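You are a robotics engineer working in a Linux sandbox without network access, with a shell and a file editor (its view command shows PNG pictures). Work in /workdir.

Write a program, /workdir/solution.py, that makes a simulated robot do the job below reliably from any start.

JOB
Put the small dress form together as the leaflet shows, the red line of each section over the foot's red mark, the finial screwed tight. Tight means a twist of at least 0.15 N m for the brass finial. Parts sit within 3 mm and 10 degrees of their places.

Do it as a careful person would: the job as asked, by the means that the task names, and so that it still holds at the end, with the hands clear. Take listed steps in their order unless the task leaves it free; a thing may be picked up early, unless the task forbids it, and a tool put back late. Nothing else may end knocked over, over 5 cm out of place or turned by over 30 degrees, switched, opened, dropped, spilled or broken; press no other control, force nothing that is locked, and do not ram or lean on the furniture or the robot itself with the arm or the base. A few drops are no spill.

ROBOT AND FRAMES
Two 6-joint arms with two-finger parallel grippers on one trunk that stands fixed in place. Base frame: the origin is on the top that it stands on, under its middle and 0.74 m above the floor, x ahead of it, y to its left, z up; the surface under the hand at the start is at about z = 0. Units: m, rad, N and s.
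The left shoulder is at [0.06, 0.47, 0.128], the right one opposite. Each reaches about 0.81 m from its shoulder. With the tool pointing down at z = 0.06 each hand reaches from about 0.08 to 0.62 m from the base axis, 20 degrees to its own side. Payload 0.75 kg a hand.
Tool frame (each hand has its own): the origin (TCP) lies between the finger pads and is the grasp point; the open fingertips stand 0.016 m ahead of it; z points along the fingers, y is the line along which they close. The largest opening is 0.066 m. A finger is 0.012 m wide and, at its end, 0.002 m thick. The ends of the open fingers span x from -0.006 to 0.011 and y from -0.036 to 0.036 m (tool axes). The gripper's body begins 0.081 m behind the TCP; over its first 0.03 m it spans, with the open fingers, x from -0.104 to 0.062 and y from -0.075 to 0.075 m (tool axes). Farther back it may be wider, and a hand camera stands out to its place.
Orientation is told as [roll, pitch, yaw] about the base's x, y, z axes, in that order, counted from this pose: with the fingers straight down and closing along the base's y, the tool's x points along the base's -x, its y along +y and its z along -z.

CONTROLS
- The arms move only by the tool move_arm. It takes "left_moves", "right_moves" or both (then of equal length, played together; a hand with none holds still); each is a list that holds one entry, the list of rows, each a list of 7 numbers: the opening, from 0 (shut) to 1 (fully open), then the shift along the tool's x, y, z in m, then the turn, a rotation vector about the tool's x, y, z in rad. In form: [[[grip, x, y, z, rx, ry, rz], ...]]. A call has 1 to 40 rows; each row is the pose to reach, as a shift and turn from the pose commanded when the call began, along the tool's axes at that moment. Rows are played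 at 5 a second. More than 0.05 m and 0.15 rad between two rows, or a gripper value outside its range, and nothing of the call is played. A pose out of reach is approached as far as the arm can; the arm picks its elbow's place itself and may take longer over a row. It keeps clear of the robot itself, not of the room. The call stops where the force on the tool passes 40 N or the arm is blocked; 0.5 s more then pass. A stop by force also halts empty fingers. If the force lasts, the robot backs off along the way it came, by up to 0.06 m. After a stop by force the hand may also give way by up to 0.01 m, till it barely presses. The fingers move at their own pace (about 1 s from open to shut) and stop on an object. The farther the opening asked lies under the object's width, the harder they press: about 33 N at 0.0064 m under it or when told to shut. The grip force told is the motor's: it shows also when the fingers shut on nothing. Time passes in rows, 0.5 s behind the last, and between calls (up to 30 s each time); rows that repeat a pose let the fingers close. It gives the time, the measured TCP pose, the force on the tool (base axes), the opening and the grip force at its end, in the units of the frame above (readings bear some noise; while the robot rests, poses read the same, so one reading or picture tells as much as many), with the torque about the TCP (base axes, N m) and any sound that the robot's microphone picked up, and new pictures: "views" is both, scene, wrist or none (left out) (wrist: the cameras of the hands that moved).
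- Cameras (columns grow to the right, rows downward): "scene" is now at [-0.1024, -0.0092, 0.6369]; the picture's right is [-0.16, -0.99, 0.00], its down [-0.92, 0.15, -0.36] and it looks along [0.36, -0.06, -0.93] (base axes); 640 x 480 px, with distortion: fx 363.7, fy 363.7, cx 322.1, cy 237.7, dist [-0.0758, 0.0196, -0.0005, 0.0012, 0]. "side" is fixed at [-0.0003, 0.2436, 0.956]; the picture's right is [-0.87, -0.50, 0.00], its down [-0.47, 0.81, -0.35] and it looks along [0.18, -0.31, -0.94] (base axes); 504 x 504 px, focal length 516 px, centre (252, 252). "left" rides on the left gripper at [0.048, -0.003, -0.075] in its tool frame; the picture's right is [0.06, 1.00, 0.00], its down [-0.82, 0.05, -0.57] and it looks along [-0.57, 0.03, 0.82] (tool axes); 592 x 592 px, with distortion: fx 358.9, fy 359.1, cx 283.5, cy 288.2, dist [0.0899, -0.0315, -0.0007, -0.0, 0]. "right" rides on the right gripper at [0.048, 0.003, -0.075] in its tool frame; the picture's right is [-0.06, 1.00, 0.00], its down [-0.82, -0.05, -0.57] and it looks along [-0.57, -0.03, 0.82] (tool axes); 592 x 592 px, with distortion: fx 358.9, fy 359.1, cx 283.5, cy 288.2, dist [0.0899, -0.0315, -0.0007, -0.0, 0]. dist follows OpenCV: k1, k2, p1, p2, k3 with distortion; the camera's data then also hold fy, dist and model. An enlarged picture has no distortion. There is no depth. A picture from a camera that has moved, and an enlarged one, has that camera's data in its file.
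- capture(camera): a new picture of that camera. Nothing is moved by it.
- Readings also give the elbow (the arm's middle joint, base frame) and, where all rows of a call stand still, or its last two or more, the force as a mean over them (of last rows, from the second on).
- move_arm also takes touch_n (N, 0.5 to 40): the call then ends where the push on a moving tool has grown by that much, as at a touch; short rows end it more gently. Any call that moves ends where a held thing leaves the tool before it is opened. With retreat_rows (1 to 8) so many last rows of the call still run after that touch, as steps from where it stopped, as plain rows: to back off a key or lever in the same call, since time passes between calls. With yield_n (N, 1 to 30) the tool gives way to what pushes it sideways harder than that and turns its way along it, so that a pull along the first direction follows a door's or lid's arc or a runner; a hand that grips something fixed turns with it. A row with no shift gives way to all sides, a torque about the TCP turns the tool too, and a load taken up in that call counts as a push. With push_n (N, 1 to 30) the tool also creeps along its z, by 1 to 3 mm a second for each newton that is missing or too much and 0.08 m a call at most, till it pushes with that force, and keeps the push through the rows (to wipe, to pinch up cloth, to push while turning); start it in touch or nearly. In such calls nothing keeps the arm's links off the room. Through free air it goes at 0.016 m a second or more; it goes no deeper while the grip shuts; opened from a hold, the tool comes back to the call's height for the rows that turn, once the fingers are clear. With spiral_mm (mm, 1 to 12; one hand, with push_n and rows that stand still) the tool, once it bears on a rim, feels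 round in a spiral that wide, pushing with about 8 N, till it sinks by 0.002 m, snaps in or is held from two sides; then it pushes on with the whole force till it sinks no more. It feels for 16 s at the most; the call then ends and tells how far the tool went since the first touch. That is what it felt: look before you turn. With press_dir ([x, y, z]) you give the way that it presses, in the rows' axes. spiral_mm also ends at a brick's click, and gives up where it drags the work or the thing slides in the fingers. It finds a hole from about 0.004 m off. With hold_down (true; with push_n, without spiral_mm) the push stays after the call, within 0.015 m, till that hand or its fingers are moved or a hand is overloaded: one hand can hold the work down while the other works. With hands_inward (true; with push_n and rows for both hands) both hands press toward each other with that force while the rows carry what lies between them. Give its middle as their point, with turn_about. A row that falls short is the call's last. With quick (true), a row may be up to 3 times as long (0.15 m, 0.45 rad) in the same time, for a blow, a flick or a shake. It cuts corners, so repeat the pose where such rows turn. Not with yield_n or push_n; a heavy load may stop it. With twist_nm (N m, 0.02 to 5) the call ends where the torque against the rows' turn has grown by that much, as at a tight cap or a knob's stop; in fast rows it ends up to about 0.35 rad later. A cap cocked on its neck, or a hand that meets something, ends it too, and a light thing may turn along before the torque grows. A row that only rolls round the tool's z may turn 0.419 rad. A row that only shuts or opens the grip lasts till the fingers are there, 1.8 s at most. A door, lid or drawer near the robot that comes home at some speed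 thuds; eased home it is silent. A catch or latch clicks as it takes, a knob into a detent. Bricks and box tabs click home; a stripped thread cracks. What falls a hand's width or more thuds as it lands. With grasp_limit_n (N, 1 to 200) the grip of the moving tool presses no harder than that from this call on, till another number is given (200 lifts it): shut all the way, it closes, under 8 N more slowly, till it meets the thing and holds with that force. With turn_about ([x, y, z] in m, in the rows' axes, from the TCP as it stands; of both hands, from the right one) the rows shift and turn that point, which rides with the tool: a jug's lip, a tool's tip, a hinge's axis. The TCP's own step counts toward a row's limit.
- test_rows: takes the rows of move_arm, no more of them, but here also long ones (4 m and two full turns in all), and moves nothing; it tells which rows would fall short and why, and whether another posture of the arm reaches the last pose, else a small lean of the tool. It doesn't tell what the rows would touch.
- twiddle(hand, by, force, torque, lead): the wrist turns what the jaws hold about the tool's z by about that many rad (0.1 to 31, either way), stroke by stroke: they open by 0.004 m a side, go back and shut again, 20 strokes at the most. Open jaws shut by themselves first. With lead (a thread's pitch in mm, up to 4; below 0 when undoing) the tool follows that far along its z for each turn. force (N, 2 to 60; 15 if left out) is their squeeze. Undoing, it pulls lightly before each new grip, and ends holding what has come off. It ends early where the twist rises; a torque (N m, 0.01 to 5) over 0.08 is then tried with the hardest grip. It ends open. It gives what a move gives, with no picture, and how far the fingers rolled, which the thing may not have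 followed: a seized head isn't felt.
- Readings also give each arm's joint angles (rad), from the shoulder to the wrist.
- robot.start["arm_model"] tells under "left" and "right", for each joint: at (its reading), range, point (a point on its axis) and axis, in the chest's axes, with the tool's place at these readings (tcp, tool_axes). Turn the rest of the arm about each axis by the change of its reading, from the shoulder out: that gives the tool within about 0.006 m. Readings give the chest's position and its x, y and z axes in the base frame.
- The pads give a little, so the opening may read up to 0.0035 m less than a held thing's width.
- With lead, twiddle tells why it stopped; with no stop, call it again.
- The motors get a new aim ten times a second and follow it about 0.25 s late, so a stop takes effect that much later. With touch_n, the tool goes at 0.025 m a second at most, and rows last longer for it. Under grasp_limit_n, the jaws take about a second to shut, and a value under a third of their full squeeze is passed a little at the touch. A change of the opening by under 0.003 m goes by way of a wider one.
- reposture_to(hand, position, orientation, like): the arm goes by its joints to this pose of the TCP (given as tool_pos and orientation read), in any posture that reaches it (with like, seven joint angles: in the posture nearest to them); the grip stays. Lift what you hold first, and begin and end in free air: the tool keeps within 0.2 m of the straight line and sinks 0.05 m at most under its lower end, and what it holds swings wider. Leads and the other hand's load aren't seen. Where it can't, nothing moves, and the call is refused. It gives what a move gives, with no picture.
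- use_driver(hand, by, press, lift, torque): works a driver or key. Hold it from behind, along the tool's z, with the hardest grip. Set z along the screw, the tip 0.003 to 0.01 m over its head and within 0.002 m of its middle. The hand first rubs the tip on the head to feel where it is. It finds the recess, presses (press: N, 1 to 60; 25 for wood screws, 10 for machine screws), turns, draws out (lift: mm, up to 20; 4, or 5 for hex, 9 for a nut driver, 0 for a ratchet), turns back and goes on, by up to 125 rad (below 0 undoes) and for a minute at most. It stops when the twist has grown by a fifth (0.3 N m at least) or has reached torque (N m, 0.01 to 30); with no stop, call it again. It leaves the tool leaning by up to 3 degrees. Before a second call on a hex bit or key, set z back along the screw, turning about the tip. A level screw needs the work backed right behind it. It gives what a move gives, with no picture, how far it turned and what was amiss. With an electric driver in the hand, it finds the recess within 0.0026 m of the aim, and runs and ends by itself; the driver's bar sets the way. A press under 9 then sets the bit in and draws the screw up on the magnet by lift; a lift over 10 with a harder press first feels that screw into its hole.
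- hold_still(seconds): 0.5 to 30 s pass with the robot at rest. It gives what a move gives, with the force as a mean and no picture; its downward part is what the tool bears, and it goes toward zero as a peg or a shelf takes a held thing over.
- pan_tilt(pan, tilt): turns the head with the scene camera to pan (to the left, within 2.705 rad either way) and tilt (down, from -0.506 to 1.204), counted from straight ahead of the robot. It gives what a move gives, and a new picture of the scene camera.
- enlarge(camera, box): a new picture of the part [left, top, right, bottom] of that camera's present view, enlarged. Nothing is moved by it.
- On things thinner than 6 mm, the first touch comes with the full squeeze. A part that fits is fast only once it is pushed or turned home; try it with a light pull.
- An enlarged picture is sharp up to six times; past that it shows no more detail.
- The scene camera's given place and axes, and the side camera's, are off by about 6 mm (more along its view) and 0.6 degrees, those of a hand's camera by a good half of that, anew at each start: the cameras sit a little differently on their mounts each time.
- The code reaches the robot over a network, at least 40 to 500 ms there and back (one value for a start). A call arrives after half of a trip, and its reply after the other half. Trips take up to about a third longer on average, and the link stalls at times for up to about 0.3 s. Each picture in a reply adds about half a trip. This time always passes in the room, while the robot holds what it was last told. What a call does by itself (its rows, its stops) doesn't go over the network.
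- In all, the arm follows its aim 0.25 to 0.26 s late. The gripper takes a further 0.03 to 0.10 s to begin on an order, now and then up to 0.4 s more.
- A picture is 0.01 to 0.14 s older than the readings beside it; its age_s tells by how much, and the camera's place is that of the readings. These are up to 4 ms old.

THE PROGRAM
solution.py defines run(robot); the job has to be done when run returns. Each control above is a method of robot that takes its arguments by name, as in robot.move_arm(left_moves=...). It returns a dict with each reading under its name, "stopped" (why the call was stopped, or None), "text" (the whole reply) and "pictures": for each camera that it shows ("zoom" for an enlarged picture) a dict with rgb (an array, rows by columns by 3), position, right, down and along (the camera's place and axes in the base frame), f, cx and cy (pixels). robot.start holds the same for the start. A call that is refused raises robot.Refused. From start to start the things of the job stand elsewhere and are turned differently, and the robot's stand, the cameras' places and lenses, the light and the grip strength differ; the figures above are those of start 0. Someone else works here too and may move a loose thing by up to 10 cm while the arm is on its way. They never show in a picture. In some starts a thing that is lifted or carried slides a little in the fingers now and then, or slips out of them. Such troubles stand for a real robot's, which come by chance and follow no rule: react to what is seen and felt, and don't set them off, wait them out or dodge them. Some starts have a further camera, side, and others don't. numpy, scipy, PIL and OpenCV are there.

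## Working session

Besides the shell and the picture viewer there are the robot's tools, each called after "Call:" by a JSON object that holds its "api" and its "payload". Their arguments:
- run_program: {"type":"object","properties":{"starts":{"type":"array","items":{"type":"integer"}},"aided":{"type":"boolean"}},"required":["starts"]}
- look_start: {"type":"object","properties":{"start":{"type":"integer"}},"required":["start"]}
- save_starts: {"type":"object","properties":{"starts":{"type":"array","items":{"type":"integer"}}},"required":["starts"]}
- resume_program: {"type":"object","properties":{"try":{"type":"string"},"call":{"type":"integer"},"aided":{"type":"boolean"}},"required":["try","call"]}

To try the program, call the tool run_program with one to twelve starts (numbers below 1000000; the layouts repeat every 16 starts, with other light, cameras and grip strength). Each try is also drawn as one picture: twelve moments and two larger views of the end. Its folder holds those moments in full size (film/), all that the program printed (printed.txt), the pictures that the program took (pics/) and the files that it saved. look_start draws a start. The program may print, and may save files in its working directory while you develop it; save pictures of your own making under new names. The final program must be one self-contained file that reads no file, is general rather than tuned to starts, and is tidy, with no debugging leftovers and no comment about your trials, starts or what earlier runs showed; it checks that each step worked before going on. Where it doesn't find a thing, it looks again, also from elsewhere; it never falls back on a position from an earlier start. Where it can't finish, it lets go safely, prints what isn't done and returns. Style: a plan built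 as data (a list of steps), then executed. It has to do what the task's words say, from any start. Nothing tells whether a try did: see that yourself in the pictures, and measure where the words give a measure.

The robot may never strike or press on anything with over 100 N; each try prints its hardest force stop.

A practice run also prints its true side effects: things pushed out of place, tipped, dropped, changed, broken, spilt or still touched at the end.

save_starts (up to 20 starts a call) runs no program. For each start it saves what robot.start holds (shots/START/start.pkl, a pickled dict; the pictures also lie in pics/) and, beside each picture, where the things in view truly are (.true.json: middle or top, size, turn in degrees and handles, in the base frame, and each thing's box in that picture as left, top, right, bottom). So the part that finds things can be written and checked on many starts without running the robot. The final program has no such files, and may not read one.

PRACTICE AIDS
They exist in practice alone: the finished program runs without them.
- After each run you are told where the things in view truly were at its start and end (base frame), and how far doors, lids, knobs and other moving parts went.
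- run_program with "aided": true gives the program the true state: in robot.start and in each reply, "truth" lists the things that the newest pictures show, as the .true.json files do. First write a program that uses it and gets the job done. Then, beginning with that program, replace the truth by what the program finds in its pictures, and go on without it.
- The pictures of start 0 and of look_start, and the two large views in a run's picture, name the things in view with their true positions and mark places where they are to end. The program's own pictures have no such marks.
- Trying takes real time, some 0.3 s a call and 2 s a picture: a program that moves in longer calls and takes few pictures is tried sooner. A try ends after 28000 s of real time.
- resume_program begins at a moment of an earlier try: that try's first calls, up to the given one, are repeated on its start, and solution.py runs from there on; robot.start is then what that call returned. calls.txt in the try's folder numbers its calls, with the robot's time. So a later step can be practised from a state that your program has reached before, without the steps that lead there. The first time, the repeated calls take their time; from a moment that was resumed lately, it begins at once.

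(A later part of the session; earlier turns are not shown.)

```bash
cd /workdir && cat src/m_work.py
```

```text
# ---------------------------------------------------------------- looking, taking and putting down

class Worker:
    """The robot's plain skills."""

    def __init__(self, robot):
        self.cell = Cell(robot)
        self.belief, self.things, self.hands = self.cell.belief, self.cell.things, self.cell.hands

    def travel(self, hand, T):
        """Goes there round everything, giving the more room the less the arm is known."""
        goal = hand.joints(T)
        if goal is None:
            raise Trouble(f"the {hand.side} hand can't reach that far")
        margin = 16 * MM + min(self.belief.doubt(hand.tool, self.cell.foot, np.zeros(3)), 20 * MM)
        hand.follow(Room(self.cell, hand).route(goal, hand.width, hand.held, margin))

    def withdraw(self, hand):
        if apart(hand.T, hand.rest) > 50 * MM:
            self.travel(hand, hand.rest)
        hand.regain_aim()

    def clear_view(self):
        """Draws both hands up and back from the table before anything is known of it."""
        for hand in self.hands:
            hand.regain_aim()
            hand.follow([np.linspace(hand.q, hand.joints(hand.rest), 25)])

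    def survey(self):
        cell, plain = self.cell, self.cell.aim_head()
        cell.learn_cast(plain)
        view = cell.overview(3, 2)
        for thing in self.things.values():
            cell.find(plain if thing.name == "leaflet" else view, thing)
        if not cell.foot.found:
            raise Trouble("the foot isn't found")
        cell.ground(*cell.found())
        if cell.pole.found and self.things["pole board"].found:
            cell.rests = inverse(self.things["pole board"].T) @ cell.pole.T
        cell.find_clutter(plain)

    def viewpoints(self, hand, point, distance, azimuths):
        """Tool poses, with room around them, from which the hand's camera looks at the point along those azimuths."""
        room = Room(self.cell, hand)
        margin = 20 * MM + self.belief.doubt(hand.tool, self.cell.foot, np.zeros(3)) / 2
        for azimuth, tilt in itertools.product(azimuths, (0, 25 * DEG, -25 * DEG)):
            R = pointing(azimuth, tilt)
            T = pose(R, point - R @ apply(hand.mount, UP * distance))
            q = hand.joints(T)
            if strain(q) < 0.7 and room.gap(q, OPENING) > min(margin, 28 * MM):
                yield T

    def view_from(self, hand, T):
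        self.travel(hand, T)
        view = self.cell.capture(hand)
        self.cell.learn_cast(view)
        self.cell.look(view, self.cell.found())
        return view

    def calibrate(self, side):
        """Shows the things to the hand's camera from postures far apart, which teaches the arm's errors."""
        cell, hand, visited = self.cell, next(hand for hand in self.hands if hand.side == side), []
        near = sorted((t for t in cell.found() if t.name in GRIPS), key=lambda t: norm(t.middle - hand.base[:3, 3]))
        for rank, thing in enumerate([cell.foot, *near[:1], cell.foot, *near[1:3]]):
            facing = heading(thing.middle - hand.base[:3, 3])
            azimuths = facing + np.arange(-4, 5) * 30 * DEG * (rank > 0)
            options = list(self.viewpoints(hand, thing.middle, 0.24 if rank else 0.32, np.unique(azimuths)))
            if options:
                T = max(options, key=lambda T: min((norm(hand.joints(T) - q) for q in visited), default=0))
                self.view_from(hand, T)
                visited.append(hand.q)
        self.withdraw(hand)

    def confirm_front(self, thing):
        """Looks at the side where the red line should be, unless enough of it has been seen."""
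        for hand in sorted(self.hands, key=lambda hand: norm(thing.middle - hand.base[:3, 3])):
            if len(thing.shape.red) and thing.front < 25:
                azimuths = heading(thing.T[:3, 1]) + np.array([0, 180, 35, -35, 145, -145]) * DEG
                for T in itertools.islice(self.viewpoints(hand, thing.middle, 0.22, azimuths), 1):
                    self.view_from(hand, T)
                    self.withdraw(hand)

    def check_table(self):
        """Makes sure that the loose things lie where they are believed to, and finds those that don't."""
        cell = self.cell
        loose = [thing for thing in self.things.values() if thing.parent is None and thing.name != "leaflet"]
        missing = cell.look(cell.overview(2, 1), [thing for thing in loose if thing.found])
        if missing or not all(thing.found for thing in loose):
            view = cell.overview(3, 2)
            for thing in cell.look(view, missing):
                if thing.name in FLAT:
                    cell.sight(view, thing, pushed(thing))
                else:
                    thing.found = False
            for thing in loose:
                if not thing.found:
                    cell.find(view, thing)
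                    cell.ground(thing)

    def search(self, thing):
        """Looks for the thing with the hands' cameras, first where it was last known."""
        spots = [np.array([x, y, 0]) for x in (0.05, 0.33) for y in (-0.25, 0, 0.25)]
        for spot in [thing.middle * [1, 1, 0], *sorted(spots, key=lambda spot: norm(spot - thing.middle))]:
            for hand in sorted(self.hands, key=lambda hand: norm(spot - hand.base[:3, 3]))[:1 + (abs(spot[1]) < 0.12)]:
                azimuths = heading(spot - hand.base[:3, 3]) + np.array([0, 40, -40]) * DEG
                for T in itertools.islice(self.viewpoints(hand, spot, 0.27, azimuths), 1):
                    self.cell.find(self.view_from(hand, T), thing)
                    self.withdraw(hand)
                    if thing.found:
                        self.cell.ground(thing)
                        return
        raise Trouble(f"the {thing.name} isn't found")

    def inspect(self, hand, thing):
        """Looks at the thing from near by before it is touched. Raises unless it lies about as was planned for."""
        cell, view, axis = self.cell, self.cell.capture(hand), thing.T[:3, 2]
        if not cell.sight(view, thing, cell.leaning(thing)):
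            cell.find(view, thing)
            cell.ground(thing)
            raise Trouble(f"the {thing.name} isn't where it was")
        cell.look(view, [other for other in cell.found() if other is not thing])
        cell.ground(thing)
        if angle_between(axis, thing.T[:3, 2]) > 8 * DEG:
            raise Trouble(f"the {thing.name} leans otherwise than it seemed")

    def approach(self, hold, thing):
        """Brings the open hand round the thing, after a look at it from near by."""
        hand = hold.hand

        def standoff():
            gap, T = Room(self.cell, hand, **{thing.name: None}).standoff(thing.T @ hold.grasp, hold.opening)
            if gap <= 0:
                raise Trouble(f"there is no room to take the {thing.name}")
            return T

        hand.open_to(hold.opening)
        self.travel(hand, standoff())
        self.inspect(hand, thing)
        hand.settle(standoff(), 2 * MM, 2)
        hand.settle(thing.T @ hold.grasp, 0.9 * MM, 4)

    def pick(self, hold, thing, lift):
        hand = hold.hand
        thing.failed.append((hand, hold.grasp))
        self.approach(hold, thing)
        hand.open_to(0)
        if not -9 * MM < hand.width - hold.width < 4 * MM:
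            raise Trouble(f"the fingers closed to {hand.width / MM:.0f} mm on the {thing.name}")
        self.belief.attach(thing, hand.tool)
        hand.held, hand.taken_at = thing, hand.T
        self.belief.loosen(thing, 1.5 * MM, 3 * DEG, hand.T)
        hand.glide(shifted(hand.T, UP * lift))
        self.check_hold(hand)
        thing.failed.pop()

    def check_hold(self, hand):
        """Measures how the thing sits in the fingers, where it may have slid. Returns the picture."""
        thing, view = hand.held, self.cell.capture(hand)
        if hand.width < 4 * MM:
            hand.lose_load()
            raise Trouble(f"the {thing.name} has slipped out")
        self.belief.loosen(thing, np.array([1, 0.3, 1]) * MM, np.array([0.5, 1.5, 0.5]) * DEG, hand.T)
        swung = 3 if thing.name == "finial" else 14
        if not self.cell.sight(view, thing, (np.array([7, 1, 7]) * MM, np.array([3, swung, 6]) * DEG, hand.T)):
            raise Trouble(f"the {thing.name} isn't seen in the fingers")
        return view

    def let_go(self, hand, parent=None):
        """Opens the fingers and backs away from what is between them."""
        thing = hand.held
        hand.held = None
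        if thing:
            self.belief.attach(thing, parent)
            self.belief.loosen(thing, 1.5 * MM, 3 * DEG, thing.T)
        between_fingers = {t.name: None for t in self.cell.found() if t is thing or norm(t.middle - hand.T[:3, 3]) < 25 * MM}
        room = Room(self.cell, hand, **between_fingers)
        hand.open_to(OPENING if room.gap(hand.q, OPENING, grasping=True) > 5 * MM else hand.opening)
        gap, T = room.standoff(hand.T, hand.opening)
        for way in ([T] if gap > 0 else []) + [shifted(hand.T, -hand.T[:3, 2] * back * MM) for back in (40, 20)]:
            if hand.line(hand.T, way) is not None:
                hand.glide(way)
                break

    def set_down(self, hand, T):
        thing = hand.held
        self.travel(hand, shifted(T, UP * Chooser.LIFT) @ inverse(thing.local))
        view = self.check_hold(hand)
        self.cell.look(view, [other for other in self.cell.found() if other is not thing])
        hand.settle(shifted(T, UP * 5 * MM) @ inverse(thing.local), 2 * MM, 2)
        hand.glide(shifted(T, -UP * 0.5 * MM) @ inverse(thing.local), 0.15, free=False)
        self.let_go(hand)
        self.cell.sight(self.cell.capture(hand), thing, self.cell.leaning(thing))
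        self.cell.ground(thing)

    def put_back(self, hand):
        """Lowers the held thing to the place that it was taken from."""
        self.travel(hand, shifted(hand.taken_at, UP * Chooser.LIFT))
        hand.settle(shifted(hand.taken_at, UP * 10 * MM), 2 * MM, 2)
        hand.glide(hand.taken_at, 0.15, free=False)

    def choose_push(self, thing, gain):
        """The hand, its first pose and the shift of the push that costs least. The gain is the cost of a shift."""
        cell, X = self.cell, apply(thing.T, thing.shape.cloud)
        riders = {other.name: None for other in cell.riding_on(thing)}
        rooms = {hand: (Room(cell, hand), Room(cell, hand, **riders)) for hand in self.hands}
        height = 4.5 * MM if thing.name in FLAT else min(thing.shape.height / 2, 9 * MM)
        tips, options = np.array([*thing.middle[:2], X[:, 2].min() + height]), []
        for azimuth, length in itertools.product(np.arange(24) * np.pi / 12, np.array([15, 24, 33, 42, 60, 80]) * MM):
            way = level(azimuth)
            swept = np.vstack([X[::40] + way * length * t for t in (0.3, 0.6, 1)])
            if swept[:, 0].min() < TABLE[0, 0] + 25 * MM or (cell.floor(swept, 2 * MM) > swept[:, 2] + 2 * MM).any():
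                continue
            cost = gain(way * length)
            behind = np.max((tips - X[norm(np.cross(X - tips, way)) < 5 * MM]) @ way)
            for hand, aside, roll in itertools.product(self.hands, np.array([0, 20, -20, 45, -45]) * DEG, (-1, 1)):
                R = pointing(azimuth + aside, 45 * DEG) @ about_z(roll * np.pi / 2)
                first = pose(R, tips - way * (behind + 8 * MM) - R[:, 2] * 16 * MM)
                strains = strain(hand.joints(first)) + strain(hand.joints(shifted(first, way * (length + 8 * MM))))
                options.append((cost + strains + 2 * abs(aside), hand, first, way * length))

        def risk(hand, first, shift):
            gap = min(rooms[hand][0].standoff(first, 0)[0],
                      rooms[hand][1].gap_along(first, shifted(first, shift + unit(shift) * 8 * MM), 0))
            free = gap > 0 and rooms[hand][1].distance(X[::10] + shift, 0) >= min(5 * MM, rooms[hand][1].distance(X[::10], 0))
            return np.exp(-gap / (4 * MM)) if free else np.inf

        options = cheapest(options, risk, 8)
        if not options:
            raise Trouble(f"the {thing.name} can't be pushed to a better place")
        return options[0][1:]

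    def push(self, thing, gain):
        """Pushes the thing over the table with the shut fingertips, and measures it afresh."""
        cell = self.cell
        hand, first, shift = self.choose_push(thing, gain)
        first = inverse(thing.T) @ first
        hand.open_to(0)
        self.travel(hand, Room(cell, hand).standoff(thing.T @ first, 0)[1])
        if thing in cell.look(cell.capture(hand), cell.found()):
            raise Trouble(f"the {thing.name} isn't where it was")
        hand.settle(thing.T @ first, 1.2 * MM, 3, weights=[0.5, 0.5, 1])
        last = shifted(thing.T @ first, shift + unit(shift) * 8 * MM)
        hand.glide(last, 0.15, free=False)
        hand.glide(shifted(last, unit(shift) * np.clip((last - hand.T)[:3, 3] @ unit(shift), 0, 10 * MM)), 0.15, free=False)
        thing.local = shifted(thing.local, shift - unit(shift) * ((last - hand.T)[:3, 3] @ unit(shift)))
        self.belief.loosen(thing, np.array([5, 5, 0.1]) * MM, np.array([0.1, 0.1, 5]) * DEG, pose(None, thing.middle))
        hand.glide(shifted(hand.T, -hand.T[:3, 2] * 40 * MM - unit(shift) * 5 * MM))
        cell.look(cell.capture(hand), cell.riding_on(thing))
        self.withdraw(hand)
        hand.open_to(OPENING)
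        view = cell.close_up(*(other.middle for other in cell.riding_on(thing)))
        if not cell.sight(view, thing, pushed(thing)) and thing is not cell.foot:
            thing.found = False
        cell.look(view, cell.found())

    def make_room(self, thing, cost):
        """Pushes a thing to where its pose costs less, or at least away from what is round it and from the table's edge."""
        room, X = Room(self.cell, self.hands[0], **{thing.name: None}), apply(thing.T, thing.shape.cloud[::40])

        def gain(shift):
            free = min(room.tree.query(X + shift)[0].min(), (X + shift)[:, 0].min() - TABLE[0, 0] - 30 * MM)
            remote = norm((thing.middle + shift)[:2] - [0.18, np.sign(thing.middle[1]) * 0.17])
            return min(cost(shifted(thing.T, shift)), 7) + 4 * np.exp(-free / 0.02) + (norm(shift) + 1.3 * remote) / 0.04

        self.push(thing, gain)
        thing.failed.clear()

    def tipping(self, thing, T, ahead):
        """The poses of the thing as it tips from T onto the face that lies ahead, and the path of a spot on its top."""
        X, middle, along = apply(T, thing.shape.cloud), apply(T, thing.shape.middle), thing.shape.cloud @ ahead
        way = unit(T[:3, :3] @ ahead * [1, 1, 0])
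        hinge, pivot = np.cross(UP, way), X[np.argmax(X @ (way - UP))]
        band = X[(abs(along.max() - along - 10 * MM) < 1.5 * MM) & (abs((X - middle) @ hinge) < 4 * MM)]
        spot = band[band[:, 2].argmax()]
        spot = spot - hinge * ((spot - middle) @ hinge)
        poses, path = [], []
        for angle in np.linspace(0, angle_between(T[:3, :3] @ ahead, -UP), 10):
            M = pose(turn(hinge * angle), pivot) @ pose(None, -pivot)
            Y = apply(M, X)
            M = shifted(M, -UP * (Y[:, 2] - self.cell.floor(Y)).min())
            poses.append(M @ T)
            path.append(apply(M, spot))
        press = np.array([1, 1, 1, 1, 1, 1, 0.7, 0.3, 0, 0]) * 4 * MM
        return poses, np.vstack([spot + UP * 6 * MM, path - np.outer(press, UP), path[-1] + (way + UP) * 12 * MM]), way

    def choose_tipping(self, thing, T, rooms):
        """The cost, the hand, the face to come down and the tool's axes, for tipping the thing nearer to upright."""
        options = []
        for ahead in [-UP] if T[2, 2] > -0.7 else [np.array([0, side, 0]) for side in (-1, 1)]:
            poses, path, way = self.tipping(thing, T, ahead)
            swept = np.vstack([apply(passed, thing.shape.cloud[::20]) for passed in poses[3::3]])
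            if swept[:, 0].min() > TABLE[0, 0] + 20 * MM and rooms[self.hands[0]].distance(swept, 0) > 3 * MM:
                for hand, lean, aside, roll in itertools.product(self.hands, (25, 40), (0, 20, -20), (90, -90)):
                    R = about_z(heading(-way)) @ about_x(aside * DEG) @ pointing(0, lean * DEG) @ about_z(roll * DEG)
                    tools = [pose(R, tip - R[:, 2] * 16 * MM) for tip in path[[0, 5, -2, -1]]]
                    cost = max(strain(hand.joints(tool)) for tool in tools) + abs(aside) / 20 + lean / 60
                    options.append((cost, hand, ahead, R, tools))

        def risk(hand, ahead, R, tools):
            gap = min(rooms[hand].standoff(tools[0], 0)[0], *(rooms[hand].gap_along(A, B, 0) for A, B in zip(tools, tools[1:])))
            return np.exp(-gap / (4 * MM)) if gap > 0 else np.inf

        return (*cheapest(options, risk, 3), (np.inf, None, None, None))[0][:4]

    def tip(self, thing):
        """Gives a fallen thing a quarter turn: the shut fingertips press on its top and draw it over its lower edge."""
        cell = self.cell
        rooms = {hand: Room(cell, hand, **{thing.name: None}) for hand in self.hands}
        _, hand, ahead, R = self.choose_tipping(thing, thing.T, rooms)
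        if hand is None:
            return self.make_room(thing, lambda T: self.choose_tipping(thing, T, rooms)[0])

        def tools():
            return [pose(R, tip - R[:, 2] * 16 * MM) for tip in self.tipping(thing, thing.T, ahead)[1]]

        hand.open_to(OPENING)
        self.travel(hand, rooms[hand].standoff(tools()[0], 0)[1])
        self.inspect(hand, thing)
        hand.open_to(0)
        hand.settle(tools()[0], 1.2 * MM, 3)
        line = [hand.joints(tool) for tool in tools()]
        if any(q is None for q in line):
            raise Trouble(f"the {hand.side} hand can't tip the {thing.name}")
        thing.found = False
        hand.follow([np.array([hand.q, *line[1:]])], 0.12, free=False)
        hand.glide(shifted(hand.T, -R[:, 2] * 50 * MM))
        self.withdraw(hand)
        hand.open_to(OPENING)
```

```bash
cd /workdir && cat src/p_form.py src/z_plan.py; cat exp/wrap.py; cat exp/p1.py
```

```text
# ---------------------------------------------------------------- the dress form

TIGHT = 0.15  # N m
AWKWARD = 0.85  # the cost of a hold above which the stand is better moved
STROKE = 2.75  # rad of the last joint, either way


@dataclass
class Joint:
    """A part, what it goes onto, and the heights on that at which its underside enters and comes to rest."""
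    part: str
    base: str
    entry: float
    seat: float

    @property
    def run(self):
        return self.entry - self.seat

    @property
    def rise(self):
        """How high over its seat the part is brought before it is lined up."""
        return self.run + (11 if self.part == "finial" else 20) * MM


POLE = Joint("pole", "foot", 40 * MM, 10 * MM)
COLUMN, HIP, WAIST, BUST, NECK, PLATE, FINIAL = (
    Joint(part, "pole", SHAPES["pole"].height, seat * MM) for part, seat in
    [("column", 34), ("hip", 70), ("waist", 120), ("bust", 162), ("neck", 233), ("plate", 253), ("finial", 262)])


class Builder(Worker):
    def __init__(self, robot):
        super().__init__(robot)
        self.foot, self.pole = self.cell.foot, self.cell.pole
        self.entered, self.pushed_by, self.pushed_for = None, np.zeros(3), None

    def seats(self, joint):
        return [self.things[joint.base].T @ pose(about_z(k * np.pi / 2), UP * joint.seat) for k in range(4)]

    def goals(self, joint):
        """The poses in which the part sits right."""
        return [T for T in self.seats(joint) if not len(SHAPES[joint.part].red) or T[:3, 0] @ self.foot.T[:3, 0] > 0.7]

    def nearest_goal(self, joint):
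        return min(self.goals(joint), key=lambda goal: apart(goal, self.things[joint.part].T))

    def height_on(self, joint, play=3.5 * MM):
        """How high over its seat the part is, or None if it isn't in line with it."""
        miss = inverse(self.nearest_goal(joint)) @ self.things[joint.part].T
        if norm(miss[:2, 3]) < play and norm(turn_of(miss[:3, :3])) < 12 * DEG:
            return miss[2, 3]

    def seated(self, joint):
        thing, height = self.things[joint.part], self.height_on(joint)
        return thing.found and thing.parent is self.things[joint.base] and height is not None and abs(height) < 2.5 * MM

    def pin_on(self, joint, down):
        """Takes in that the part is on its base, to within their play, and perhaps all the way down."""
        thing, goal = self.things[joint.part], self.nearest_goal(joint)
        self.belief.pin(thing, self.things[joint.base], goal, [0.4 * MM, 0.4 * MM, 0.3 * MM if down else 1],
                        np.array([0.9, 0.9, 2.5]) * DEG, thing.T)

    def loosen_stand(self, amount):
        """Allows for the foot having slid and the pole having rocked in it."""
        foot, pole = self.foot, self.pole
        self.belief.loosen(foot, np.array([1, 1, 0.02]) * amount * MM, np.array([0.02, 0.02, 0.7]) * amount * DEG, foot.T)
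        if pole.parent is foot:
            self.belief.loosen(pole, 0.1 * MM, np.array([0.25, 0.25, 1]) * amount * DEG, foot.T @ pose(None, UP * 0.04))

    def stack(self):
        return self.cell.riding_on(self.foot)

    def line_up(self, hand, joint, from_head):
        """Measures the held part and what it goes onto."""
        cell, base = self.cell, self.things[joint.base]
        views = [self.check_hold(hand)]
        if from_head:
            views.append(cell.close_up(hand.held.middle, apply(base.T, UP * (joint.entry - 25 * MM))))
        seen = []
        for view in views:
            seen.append(cell.sight(view, base))
            cell.look(view, [t for t in self.stack() if t is not base] + [hand.held] * (view.camera is cell.scene))
        if False in seen and True not in seen and from_head:
            raise Trouble(f"the {base.name} isn't where it was")

    def bring_over(self, hand, joint, yaw=0.0):
        """Brings the held part just over its entry. Returns the tool's pose as a function of its height over the seat."""
        thing, base = hand.held, self.things[joint.base]
        hold, room = Hold(hand, inverse(thing.local), hand.width), Room(self.cell, hand)
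        options = cheapest([(hold.strain(goal, joint.rise) + apart(goal, thing.T), goal) for goal in self.goals(joint)],
                           lambda goal: hold.risk(room, shifted(goal, UP * 5 * MM), joint.rise - 5 * MM), 4)
        if not options:
            raise Trouble(f"the {thing.name} can't be fitted as it is held")
        seat = inverse(base.T) @ options[0][1] @ pose(about_z(yaw))

        def tool_at(height):
            return base.T @ shifted(seat, UP * height) @ inverse(thing.local)

        self.travel(hand, tool_at(joint.rise))
        self.line_up(hand, joint, from_head=True)
        hand.settle(tool_at(joint.run + 8 * MM), 2 * MM, 2, thing.local[:3, 3], [1, 1, 0.5])
        self.line_up(hand, joint, from_head=joint.part == "pole")
        hand.settle(tool_at(joint.run + 4 * MM), 0.8 * MM, 5, thing.local[:3, 3], [1, 1, 0.3])
        return tool_at

    def slide_on(self, hand, joint):
        """Threads the held part, turned a little either way if it catches, and takes it down to its seat."""
        inside = max(joint.run - 20 * MM, 0)
        for yaw in (0, 6 * DEG, -6 * DEG):
            tool_at = self.bring_over(hand, joint, yaw)
            self.entered = joint
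            hand.glide(tool_at(inside), 0.15, free=False)
            self.loosen_stand(1)
            self.line_up(hand, joint, from_head=False)
            height = self.height_on(joint, 5 * MM)
            if height is not None and height < inside + 4.5 * MM:
                break
            hand.glide(shifted(hand.T, UP * 30 * MM))
            self.entered = None
        else:
            raise Trouble(f"the {joint.part} doesn't go on")
        self.pin_on(joint, down=False)
        for _ in range(2):
            height = (inverse(self.nearest_goal(joint)) @ hand.held.T)[2, 3]
            if height > 1.5 * MM:
                hand.glide(tool_at(-0.5 * MM), 0.3, free=False)
        self.let_go(hand, self.things[joint.base])
        self.entered = None

    def check_seat(self, hand, joint):
        """Raises unless the part that the hand has let go shows on its seat."""
        cell, thing = self.cell, self.things[joint.part]
        self.pin_on(joint, down=True)
        self.belief.loosen(thing, np.array([0.3, 0.3, 2]) * MM, 1 * DEG, thing.T)
        self.loosen_stand(2)
        near = cell.sight(cell.capture(hand), thing)
        self.withdraw(hand)
        view = cell.close_up(thing.middle, apply(self.things[joint.base].T, UP * joint.seat))
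        cell.look(view, [other for other in self.stack() if other is not thing])
        if not cell.sight(view, thing) and not near:
            self.belief.attach(thing, None)
            thing.found = False
        if not self.seated(joint):
            raise Trouble(f"the {thing.name} doesn't sit on its place")
        self.pin_on(joint, down=True)

    def find_on_base(self, joint):
        """Looks whether a part that was lost has come to rest on its base."""
        thing, base = self.things[joint.part], self.things[joint.base]
        view, fits = self.cell.close_up(*(apply(base.T, UP * z) for z in (joint.seat, joint.entry + thing.shape.height))), []
        self.loosen_stand(2)
        self.cell.look(view, self.stack())
        hiders = self.cell.hiders(view, thing)
        heights = np.unique(np.maximum(joint.run - np.array([0, 3.5 * MM, 7 * MM, 12 * MM, joint.run]), 0))
        for seat, height in itertools.product(self.seats(joint), heights):
            T = shifted(seat, UP * height)
            sighting = view.fit(thing.shape, T, T, scatter(T, 1.5 * MM, 4 * DEG, T), hiders)
            fits.append((likeness(view, thing, sighting, hiders) - 0.05 * (height > 0), T))
        score, T = max(fits, key=lambda fit: fit[0])
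        if score > 0.55:
            self.belief.put(thing, T, base)
            self.belief.loosen(thing, 1.5 * MM, 4 * DEG, T)
            thing.found, thing.front = True, 0.0
            self.cell.sight(view, thing)

    def locate(self, joint):
        thing = self.things[joint.part]
        if not thing.found and norm((thing.middle - self.foot.middle)[:2]) < 60 * MM:
            self.find_on_base(joint)
        self.check_table()
        if not thing.found:
            self.search(thing)
        self.confirm_front(thing)

    def awkwardness(self, joint, shift=0.0):
        """The cost of the best hold that has room to fit the part, were the stand shifted."""
        poses = {thing.name: shifted(thing.T, shift) if thing in self.stack() else None for thing in self.cell.found()}
        chooser = Chooser(self.cell, self.things[joint.part], **poses)
        options = sorted(chooser.givings([shifted(self.goals(joint)[0], shift)], joint.rise), key=lambda option: option[0])
        return next((cost for cost, hold, goal in options if cost == np.inf or chooser.risk(hold, goal, joint.rise) < 3), np.inf)

    def bring_within_reach(self, joint):
        """Pushes the foot a little where the part is hard to fit otherwise, minding the parts that come later."""
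        def gain(shift):
            cost = self.awkwardness(joint, shift) if norm(self.pushed_by + shift) < 43 * MM else np.inf
            if cost >= now:
                return np.inf
            later = [self.awkwardness(other, shift) for other in (WAIST, BUST, FINIAL) if other.seat > joint.seat]
            return cost + np.minimum(later, 4).sum() + norm(shift) / 0.07

        now, before = self.awkwardness(joint), self.foot.middle
        if now == np.inf or now > AWKWARD and self.pushed_for is not joint and norm(self.pushed_by) < 20 * MM:
            self.pushed_for = joint
            try:
                self.push(self.foot, gain)
            finally:
                self.pushed_by += self.foot.middle - before

    def stand_up(self, joint):
        """A section that has fallen over is too wide for the fingers, so it is tipped till it stands."""
        thing = self.things[joint.part]
        for _ in range(5):
            if thing.looks is not SECTION or thing.T[2, 2] > 0.7:
                return
            self.tip(thing)
            self.locate(joint)
        raise Trouble(f"the {thing.name} doesn't stand up")

    def fetch(self, joint):
        """Takes the part in a hold that can fit it, putting it down between holds as needed. Returns the hand."""
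        thing = self.things[joint.part]
        self.bring_within_reach(joint)
        self.stand_up(joint)
        for fair in (3.5, 5, 7, np.inf, np.inf):
            lift = Chooser.LIFT if thing.parent is None else (self.nearest_goal(joint) - thing.T)[2, 3] + joint.rise
            chooser = Chooser(self.cell, thing, lift)
            hold, spot = chooser.choose(self.goals(joint), joint.rise, fair)
            if hold is None:
                self.make_room(thing, chooser.cost_of_taking)
            else:
                self.pick(hold, thing, lift)
                if spot is None:
                    return hold.hand
                self.set_down(hold.hand, spot)
                self.withdraw(hold.hand)
            self.locate(joint)
        raise Trouble(f"no good hold on the {thing.name} was reached")

    def fit(self, joint):
        self.locate(joint)
        if not self.seated(joint):
            hand = self.fetch(joint)
            self.slide_on(hand, joint)
            self.check_seat(hand, joint)

    def start_thread(self, hand, joint):
        """Sets the held finial on the stud with a light push."""
        thing = hand.held
        if angle_between(thing.T[:3, 2], -hand.T[:3, 2]) > 6 * DEG:
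            raise Trouble(f"the {thing.name} sits askew in the fingers")
        for _ in range(3):
            tool_at = self.bring_over(hand, joint)
            hand.glide(tool_at(joint.run - 6 * MM), 0.15, free=False)
            self.loosen_stand(1)
            self.line_up(hand, joint, from_head=False)
            height = self.height_on(joint, 2.5 * MM)
            if height is not None and height < joint.run - 2.2 * MM:
                break
            hand.glide(shifted(hand.T, UP * 14 * MM))
        else:
            raise Trouble(f"the {thing.name} doesn't go on")
        self.pin_on(joint, down=False)
        self.belief.attach(thing, self.pole)
        hand.held = None

    def over_finial(self, hand, joint):
        """The tool's pose, at its present roll, for gripping the finial on the stud."""
        T = self.things[joint.part].T
        return pose(swing(hand.T[:3, 2], -self.pole.T[:3, 2]) @ hand.T[:3, :3], apply(T, UP * 21 * MM))

    def grip_anew(self, hand, joint, roll=-STROKE):
        """Opens, rolls back, makes sure that the finial is on the stud and between the fingers, and shuts."""
        thing = self.things[joint.part]
        hand.open_to(40 * MM)
        hand.roll_to(roll)
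        self.loosen_stand(1)
        self.belief.loosen(thing, np.array([0.2, 0.2, 1]) * MM, 0.5 * DEG, thing.T)
        if thing in self.cell.look(self.cell.capture(hand), self.stack()) or self.height_on(joint) is None:
            raise Trouble(f"the {thing.name} isn't on the stud")
        hand.settle(self.over_finial(hand, joint), 1.8 * MM, 3, weights=[1, 1, 0.7])
        hand.open_to(0)
        if not 20 * MM < hand.width < 28.5 * MM:
            raise Trouble(f"the fingers closed to {hand.width / MM:.0f} mm on the {thing.name}")

    def run_down(self, hand, joint):
        """Turns the finial stroke by stroke till it begins to resist."""
        for _ in range(14):
            if hand.roll_to(STROKE, 1.5 * MM, twist_nm=0.12):
                return
            self.things[joint.part].nudge(np.r_[-UP * 0.9 * MM, 0, 0, 0])
            self.grip_anew(hand, joint)
        raise Trouble(f"the {joint.part} doesn't take on the thread")

    def tighten(self, hand, joint):
        """Turns on in small steps, bearing down so that the foot holds, till the twist is well over what is asked."""
        before, twists, width = self.foot.T, [0.1, 0.1], hand.width
        for step in range(14):
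            more = np.clip(3 * (1.7 * TIGHT - twists[-1]), 0.15, 0.3)
            slipped = twists[-1] < twists[-2] - 0.04 or abs(hand.width - width) > 0.5 * MM
            regrip = slipped or hand.linkage.read[5] + more > STROKE
            if regrip:
                self.grip_anew(hand, joint)
                width = hand.width
            hand.roll_to(hand.linkage.read[5] + more, 3 * MM * (regrip or step == 0), 0.08)
            twists.append(hand.twist())
            self.loosen_stand(4)
            self.cell.look(self.cell.capture(hand), self.stack())
            if np.mean(twists[-2:]) > 1.45 * TIGHT or angle_between(before[:3, 0], self.foot.T[:3, 0]) > 8 * DEG:
                break
        if np.mean(sorted(twists)[-2:]) < 1.2 * TIGHT:
            raise Trouble(f"the {joint.part} took a twist of only {max(twists):.2f} N m")

    def red_line_errors(self):
        """By how much each section's red line is turned from the foot's mark."""
        return [heading(self.foot.T[:3, :3].T @ thing.T[:3, 0]) for thing in self.stack()[1:] if len(thing.shape.red)]

    def turn_back(self, hand, joint):
        """Tightening turns the form through the play of its square holes. This brings the red line back over the mark."""
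        self.grip_anew(hand, joint, hand.linkage.read[5].clip(-STROKE + 0.5, STROKE))
        hand.roll_to(hand.linkage.read[5] + np.clip(np.mean(self.red_line_errors()), -8 * DEG, 0), 0, 0.05)
        self.loosen_stand(4)

    def screw_on(self, joint):
        thing = self.things[joint.part]
        self.locate(joint)
        if thing.parent is self.pole and self.height_on(joint) is not None:
            hold = Chooser(self.cell, thing, 0).from_above()
            hand = hold.hand
            self.approach(hold, thing)
            self.grip_anew(hand, joint)
        else:
            hand = self.fetch(joint)
            self.start_thread(hand, joint)
        self.run_down(hand, joint)
        self.tighten(hand, joint)
        self.turn_back(hand, joint)
        self.let_go(hand)
        self.check_seat(hand, joint)

    def recover(self):
        """Gets both hands empty and clear: a part that is on its way down stays there, another is put back."""
        entered, self.entered = self.entered, None
        for hand in self.hands:
            if hand.held and not entered:
                with suppress(Trouble):
                    self.put_back(hand)
            thing = hand.held
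            if thing or hand.grip == 0 or any(norm(t.middle - hand.T[:3, 3]) < 25 * MM for t in self.cell.found()):
                with suppress(Trouble):
                    self.let_go(hand)
            for _ in range(3):
                with suppress(Trouble):
                    self.withdraw(hand)
            if thing:
                thing.found = False


# ---------------------------------------------------------------- the plan

@dataclass
class Step:
    title: str
    skill: Callable
    arguments: tuple = ()


PLAN = [
    Step("clear the view", Builder.clear_view),
    Step("look over the table", Builder.survey),
    Step("learn the left arm's errors", Builder.calibrate, ("left",)),
    Step("learn the right arm's errors", Builder.calibrate, ("right",)),
    Step("stand the pole in the foot", Builder.fit, (POLE,)),
    Step("slide on the column", Builder.fit, (COLUMN,)),
    Step("slide on the hip section", Builder.fit, (HIP,)),
    Step("slide on the waist section", Builder.fit, (WAIST,)),
    Step("slide on the bust section", Builder.fit, (BUST,)),
    Step("slide on the neck piece", Builder.fit, (NECK,)),
    Step("slide on the neck plate", Builder.fit, (PLATE,)),
    Step("screw the finial on", Builder.screw_on, (FINIAL,)),
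]
ATTEMPTS = 12


def carry_out(builder, step):
    for _ in range(ATTEMPTS):
        try:
            step.skill(builder, *step.arguments)
            return True
        except Trouble as trouble:
            print(f"Trying to {step.title}: {trouble}.")
            builder.recover()
    return False


def run(robot):
    builder = Builder(robot)
    for number, step in enumerate(PLAN):
        if not carry_out(builder, step):
            print("Not done: " + "; ".join(left.title for left in PLAN[number:]) + ".")
            return
    print("The dress form is put together.")


# ================================================================ development only
import pickle, time, traceback, sys
_LOG = {'replies': [], 'lines': []}
_T0 = time.time()
_TN={'foot':'iron foot','pole':'square pole','column':'wooden column','hip':'hip section','waist':'waist section','bust':'bust section','neck':'neck piece','plate':'neck plate','finial':'brass finial'}
def note(*a):
    _LOG['lines'].append('%3d ' % len(_LOG['replies']) + ' '.join(str(x) for x in a))
def _strip(r):
    return {k: ({c: {a: b for a, b in p.items() if a != 'rgb'} for c, p in v.items()} if k == 'pictures' else v) for k, v in r.items()}
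def _f(v, s=1000, d=1): return '(' + ' '.join('%.*f' % (d, x * s) for x in np.ravel(v)) + ')'
def _tw(t): return _f(t[:3]) + _f(t[3:], 57.3)
class Recorder:
    def __init__(s, robot):
        s._r, s.start, s.Refused = robot, robot.start, robot.Refused
        _LOG['start'] = _strip(robot.start)
    def __getattr__(s, name):
        def call(**k):
            try: r = getattr(s._r, name)(**k)
            except s.Refused as e:
                _LOG['replies'].append((name, k, {'refused': str(e)})); note(name, 'REFUSED', e); raise
            _LOG['replies'].append((name, k, _strip(r)))
            if r.get('stopped'): note(name, 'STOPPED', r['stopped'])
            if 'sound' in r.get('text', '').lower(): note('SOUND', [l for l in r['text'].split('\n') if 'sound' in l.lower()])
            return r
        return call
def _spy(cls, name, before=None, after=None):
    f = getattr(cls, name)
    def g(*a, **k):
        c = before(*a, **k) if before else None
        r = f(*a, **k)
        if after: after(c, r, *a, **k)
        return r
    setattr(cls, name, g)
_last = {}
def _fit_after(c, r, *a, **k): _last.setdefault('fits', []).append(r)
_spy(View, 'fit', after=_fit_after)
def _sight_before(cell, view, thing, *a, **k):
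    _last['fits'] = []; return inverse(view.camera.T) @ thing.T, cell.belief.doubt(thing, view.camera, thing.shape.middle)
def _sight_after(c, r, cell, view, thing, *a, **k):
    if _last['fits']:
        b = max(_last['fits'], key=lambda s: s.share); M = pose(None, thing.shape.middle)
        note('   see', 'scene' if view.camera is cell.scene else 'hand', thing.name, r, '%.2f n%d d%.1f' % (b.share, b.count, c[1] * 1000) + (' first %.2f' % _last['fits'][0].share if len(_last['fits']) > 1 else ''), _tw(twist_between(view.camera.T @ c[0] @ M, (thing.T if r else b.T) @ M)))
_spy(Cell, 'sight', _sight_before, _sight_after)
_spy(Cell, 'find', after=lambda c, r, cell, view, t: note('  find', t.name, t.found, _f(t.middle, d=0), 'tilt %.0f' % (angle_between(t.T[:3, 2], UP) / DEG)))
_spy(Cell, 'best_option', after=lambda c, r, cell, view, t: note('   cand', t.name, '%.2f' % r[0]))
def _follow_after(c, r, hand, lines, *a, **k):
    note('  move', hand.side, len(lines), 'to', _f(hand.T[:3, 3], d=0), 'err', _tw(twist_between(hand.shoulder.T @ tool_pose(lines[-1][-1]) @ hand.tool.local, hand.T)), 'F', _f(_LOG['replies'][-1][2][hand.side + '_ft_force'], 1, 0))
_spy(Hand, 'follow', after=_follow_after)
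_spy(Hand, 'open_to', after=lambda c, r, hand, w: note('  grip', hand.side, '%.1f -> %.1f' % (w * 1000, hand.width * 1000)))
_spy(Chooser, 'choose', after=lambda c, r, ch, *a, **k: note(' choose NONE') if r[0] is None else note(' choose', ch.thing.name, r[0].hand.side, 'angle %.0f' % (np.degrees(np.arccos(-r[0].grasp[2, 2])) * np.sign(1e-9 - r[0].grasp[2, 0])), _f(r[0].grasp[:3, 3]), 'direct' if r[1] is None else _f(r[1][:3, 3], d=0)))
for _c in (Worker, Builder):
    for _n in list(vars(_c)):
        if callable(vars(_c)[_n]) and _n not in ('__init__', 'travel', 'viewpoints', 'goals', 'seats', 'nearest_goal', 'height_on', 'pin_on', 'stack', 'loosen_stand', 'seated', 'view_from', 'withdraw', 'confirm_front', 'check_hold', 'locate', 'awkwardness', 'red_line_errors', 'over_finial', 'tipping', 'choose_tipping', 'inspect') and not isinstance(vars(_c)[_n], (staticmethod, type)):
            _spy(_c, _n, before=lambda self, *a, _n=_n, **k: (_last.update(builder=self), note(_n.upper(), *[getattr(x, 'name', getattr(x, 'side', getattr(x, 'part', ''))) for x in a], '%.0fs' % (time.time() - _T0))))
for _s in PLAN: _s.skill = getattr(Builder, _s.skill.__name__)
_spy(Builder, 'height_on', after=lambda c, r, b, j, *a: b.things[j.part].parent is not None and note('  height', j.part, _tw(twist_between(b.nearest_goal(j), b.things[j.part].T))))
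_spy(Worker, 'choose_push', after=lambda c, r, *a: note('  push', r[0].side, _f(r[1][:3, 3]), _f(r[1][:3, 2], 1), _f(r[2])))
_spy(Hand, 'twist', after=lambda c, r, h: note('  twist %.3f' % r, 'q5 %.2f' % h.linkage.read[5], _f(h.T[:3, 3])))
_spy(Hand, 'roll_to', after=lambda c, r, h, *a, **k: note('  roll', r, 'q5 %.2f' % h.linkage.read[5], _f(h.T[:3, 3])))
_spy(Cell, 'check_front', after=lambda c, r, cell, v, t, h: t.front < 40 and note('   front', t.name, '%.0f' % t.front))
_spy(Builder, 'red_line_errors', after=lambda c, r, b: note('  red lines', _f(r, 57.3)))
_spy(Builder, 'awkwardness', after=lambda c, r, b, j, s=None: s is None and note('  awkward', j.part, '%.2f' % r))
_spy(Cell, 'learn_cast', after=lambda c, r, cell, v: note('   cast', _f(v.camera.cast, 1, 2)))
_init = Trouble.__init__
Trouble.__init__ = lambda self, *a: (note('TROUBLE', *a), _init(self, *a))[1]
_run = run
def run(robot):
    try: _run(Recorder(robot))
    except Exception as e:
        note(traceback.format_exc()); print('EXC', repr(e)[:300])
        if (type(robot).__name__ == 'Replay'): raise
    finally:
        if not (type(robot).__name__ == 'Replay'):
            open('notes.txt', 'w').write('\n'.join(_LOG['lines']) + '\n'); pickle.dump(_LOG, open('log.pkl', 'wb'))
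            print('calls', len(_LOG['replies']), 'real %.0fs' % (time.time() - _T0), 'cpu %.0fs' % time.process_time(), 'troubles', sum('TROUBLE' in l for l in _LOG['lines']))
# ---- snapshots for resume_program
import io, base64, zlib
def _statics():
    d = {('shape', k): v for k, v in SHAPES.items()}
    d.update({('cls', k): v for k, v in globals().items() if isinstance(v, type) and v.__module__ == __name__})
    d.update({('looks', k): v for k, v in LOOKS.items()})
    return d
def snapshot(b):
    ids = {id(v): k for k, v in _statics().items()}; ids[id(b.cell.robot)] = ('robot', '')
    class P(pickle.Pickler):
        def persistent_id(s, o): return ids.get(id(o))
    lens = b.cell.lens
    if lens: b.cell.lens = dict(lens, rgb=np.zeros(lens['rgb'].shape[:2] + (0,), np.uint8))
    f = io.BytesIO(); P(f).dump(b); b.cell.lens = lens
    return zlib.compress(f.getvalue())
def restore(blob, robot):
    st = _statics(); st['robot', ''] = robot
    class U(pickle.Unpickler):
        def persistent_load(s, k): return st[tuple(k)]
    b = U(io.BytesIO(zlib.decompress(blob))).load(); _last['builder'] = b
    b.__dict__.setdefault('pushed_by', np.zeros(3)); b.__dict__.setdefault('pushed_for', None)
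    b.cell.__dict__.setdefault('random', np.random.default_rng(0))
    for c in [b.cell.scene] + [h.camera for h in b.hands]: c.__class__ = Camera
    return b
_carry = carry_out
def carry_out(builder, step):
    _LOG.setdefault('snaps', {})[PLAN.index(step)] = (len(_LOG['replies']), snapshot(builder))
    return _carry(builder, step)
exec(open("exp/lib.py").read())
b=snap('019_start60',8); t=b.things['bust']; rng=np.random.default_rng(0); out=[]
rooms={h:Room(b.cell,h,bust=None) for h in b.hands}; t0=time.time()
for k in range(60):
    R=about_z(rng.uniform(0,6.3))@about_x(rng.choice([-89,-100,95,180])*DEG); T=pose(R,np.r_[rng.uniform(-.01,.35),rng.uniform(-.1,.35),0]-R@t.shape.middle)
    X=apply(T,t.shape.cloud); T=shifted(T,-UP*(X[:,2]-b.cell.floor(X)).min()); X=apply(T,t.shape.cloud)
    if rooms[b.hands[0]].distance(X,0)<.002: continue
    c,h,a,_=b.choose_tipping(t,T,rooms); out.append('%s%s%.1f'%(_f(apply(T,t.shape.middle)[:2],d=0),h.side[0] if h else 'X',c))
print(*out,time.time()-t0)
```

```bash
cd /workdir && cat exp/lib.py exp/snap.py mkres.sh tools_n.sh
```

```text
# common development helpers
exec(open('exp/replay.py').read())
import time
def snap(run,step):
    L=pickle.load(open('runs/%s/log.pkl'%run,'rb')); return restore(L['snaps'][step][1],None)
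def explain(room,q,opening,load=None):
    hand=room.hand; out=[]
    for name,(shape,T,m) in zip('upper fore wrist body f1 f2'.split(),hand.pieces(q,opening)):
        X=apply(T,shape.cloud); d,i=room.tree.query(X); k=d.argmin()
        out.append('%s %.0f@%s h%.0f'%(name,(d[k]-m)*1000,_f(room.tree.data[i[k]],d=0),min(99,(room.height(X)-m)*1000)))
    return ' | '.join(out)
def resume(run,step,stop):
    """the present code from the snapshot of a step, on the logged replies up to call stop"""
    d='runs/'+run; R=Replay(d,stop); n,blob=R.log['snaps'][step]
    for nm,kk,r in R.log['replies'][:n]:
        for c in r.get('pictures',{}): R.files.remove(next(f for f in R.files if f.endswith(c+'.png')))
    R.n=n; _LOG['replies'][:]=[None]*n; _LOG['lines'].clear(); b=restore(blob,Recorder(R)); _last['R']=R
    try:
        for s in PLAN[step:]: _carry(b,s)
    except Stop: pass
    return b
def truth_at(run,n):
    """the newest truth of each thing up to call n"""
    L=pickle.load(open('runs/%s/log.pkl'%run,'rb')); out={}
    for r in [L['start']]+[x[2] for x in L['replies'][:n]]:
        t=r.get('truth') or []
        for e in (t if isinstance(t,list) else t.values()): out[e.get('name')]=e
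    return out
def desc(h): return '%s%d/%d'%(h.hand.side[0],np.round(np.degrees(np.arccos(-h.grasp[2,2]))*np.sign(-h.grasp[2,0]+1e-9)),round(h.shakiness/.8))
def pics(run):
    L=pickle.load(open('runs/%s/log.pkl'%run,'rb')); files=sorted(glob.glob('runs/%s/pics/[0-9]*.png'%run)); out={}
    for n,r in enumerate([L['start']]+[x[2] for x in L['replies']]):
        for c,p in r.get('pictures',{}).items(): f=next(f for f in files if f.endswith(c+'.png')); files.remove(f); out[n]=f
    return out
# usage: snap.py RUN CALL  -> tmp/snap.b64 (by replay)
exec(open('exp/replay.py').read())
b=replay('runs/'+sys.argv[1],int(sys.argv[2]))
open('tmp/snap_%s_%s.b64'%(sys.argv[1],sys.argv[2]),'w').write(base64.b64encode(snapshot(b)).decode())
print('\n'.join(_LOG['lines'][-8:]))
#!/bin/sh
# usage: mkres.sh snap.b64 exp.py  : builds a solution that restores the snapshot and calls experiment(builder)
export LC_ALL=C
{ cat src/*.py exp/wrap.py; echo "_SNAP = '$(cat $1)'"; cat $2; cat <<'E2'

def _run(robot):
    experiment(restore(base64.b64decode(_SNAP), robot))
E2
} > solution.py
python -m py_compile solution.py
#!/bin/sh
# notes of run $1 between calls $2 and $3, leaving out sightings of things other than those matching $4
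awk -v a=$2 -v b=$3 '$1>=a && $1<=b' runs/$1/notes.txt | awk -v k="${4:-zzz}" '!/ see / || $4 ~ k' | cut -c1-135
```

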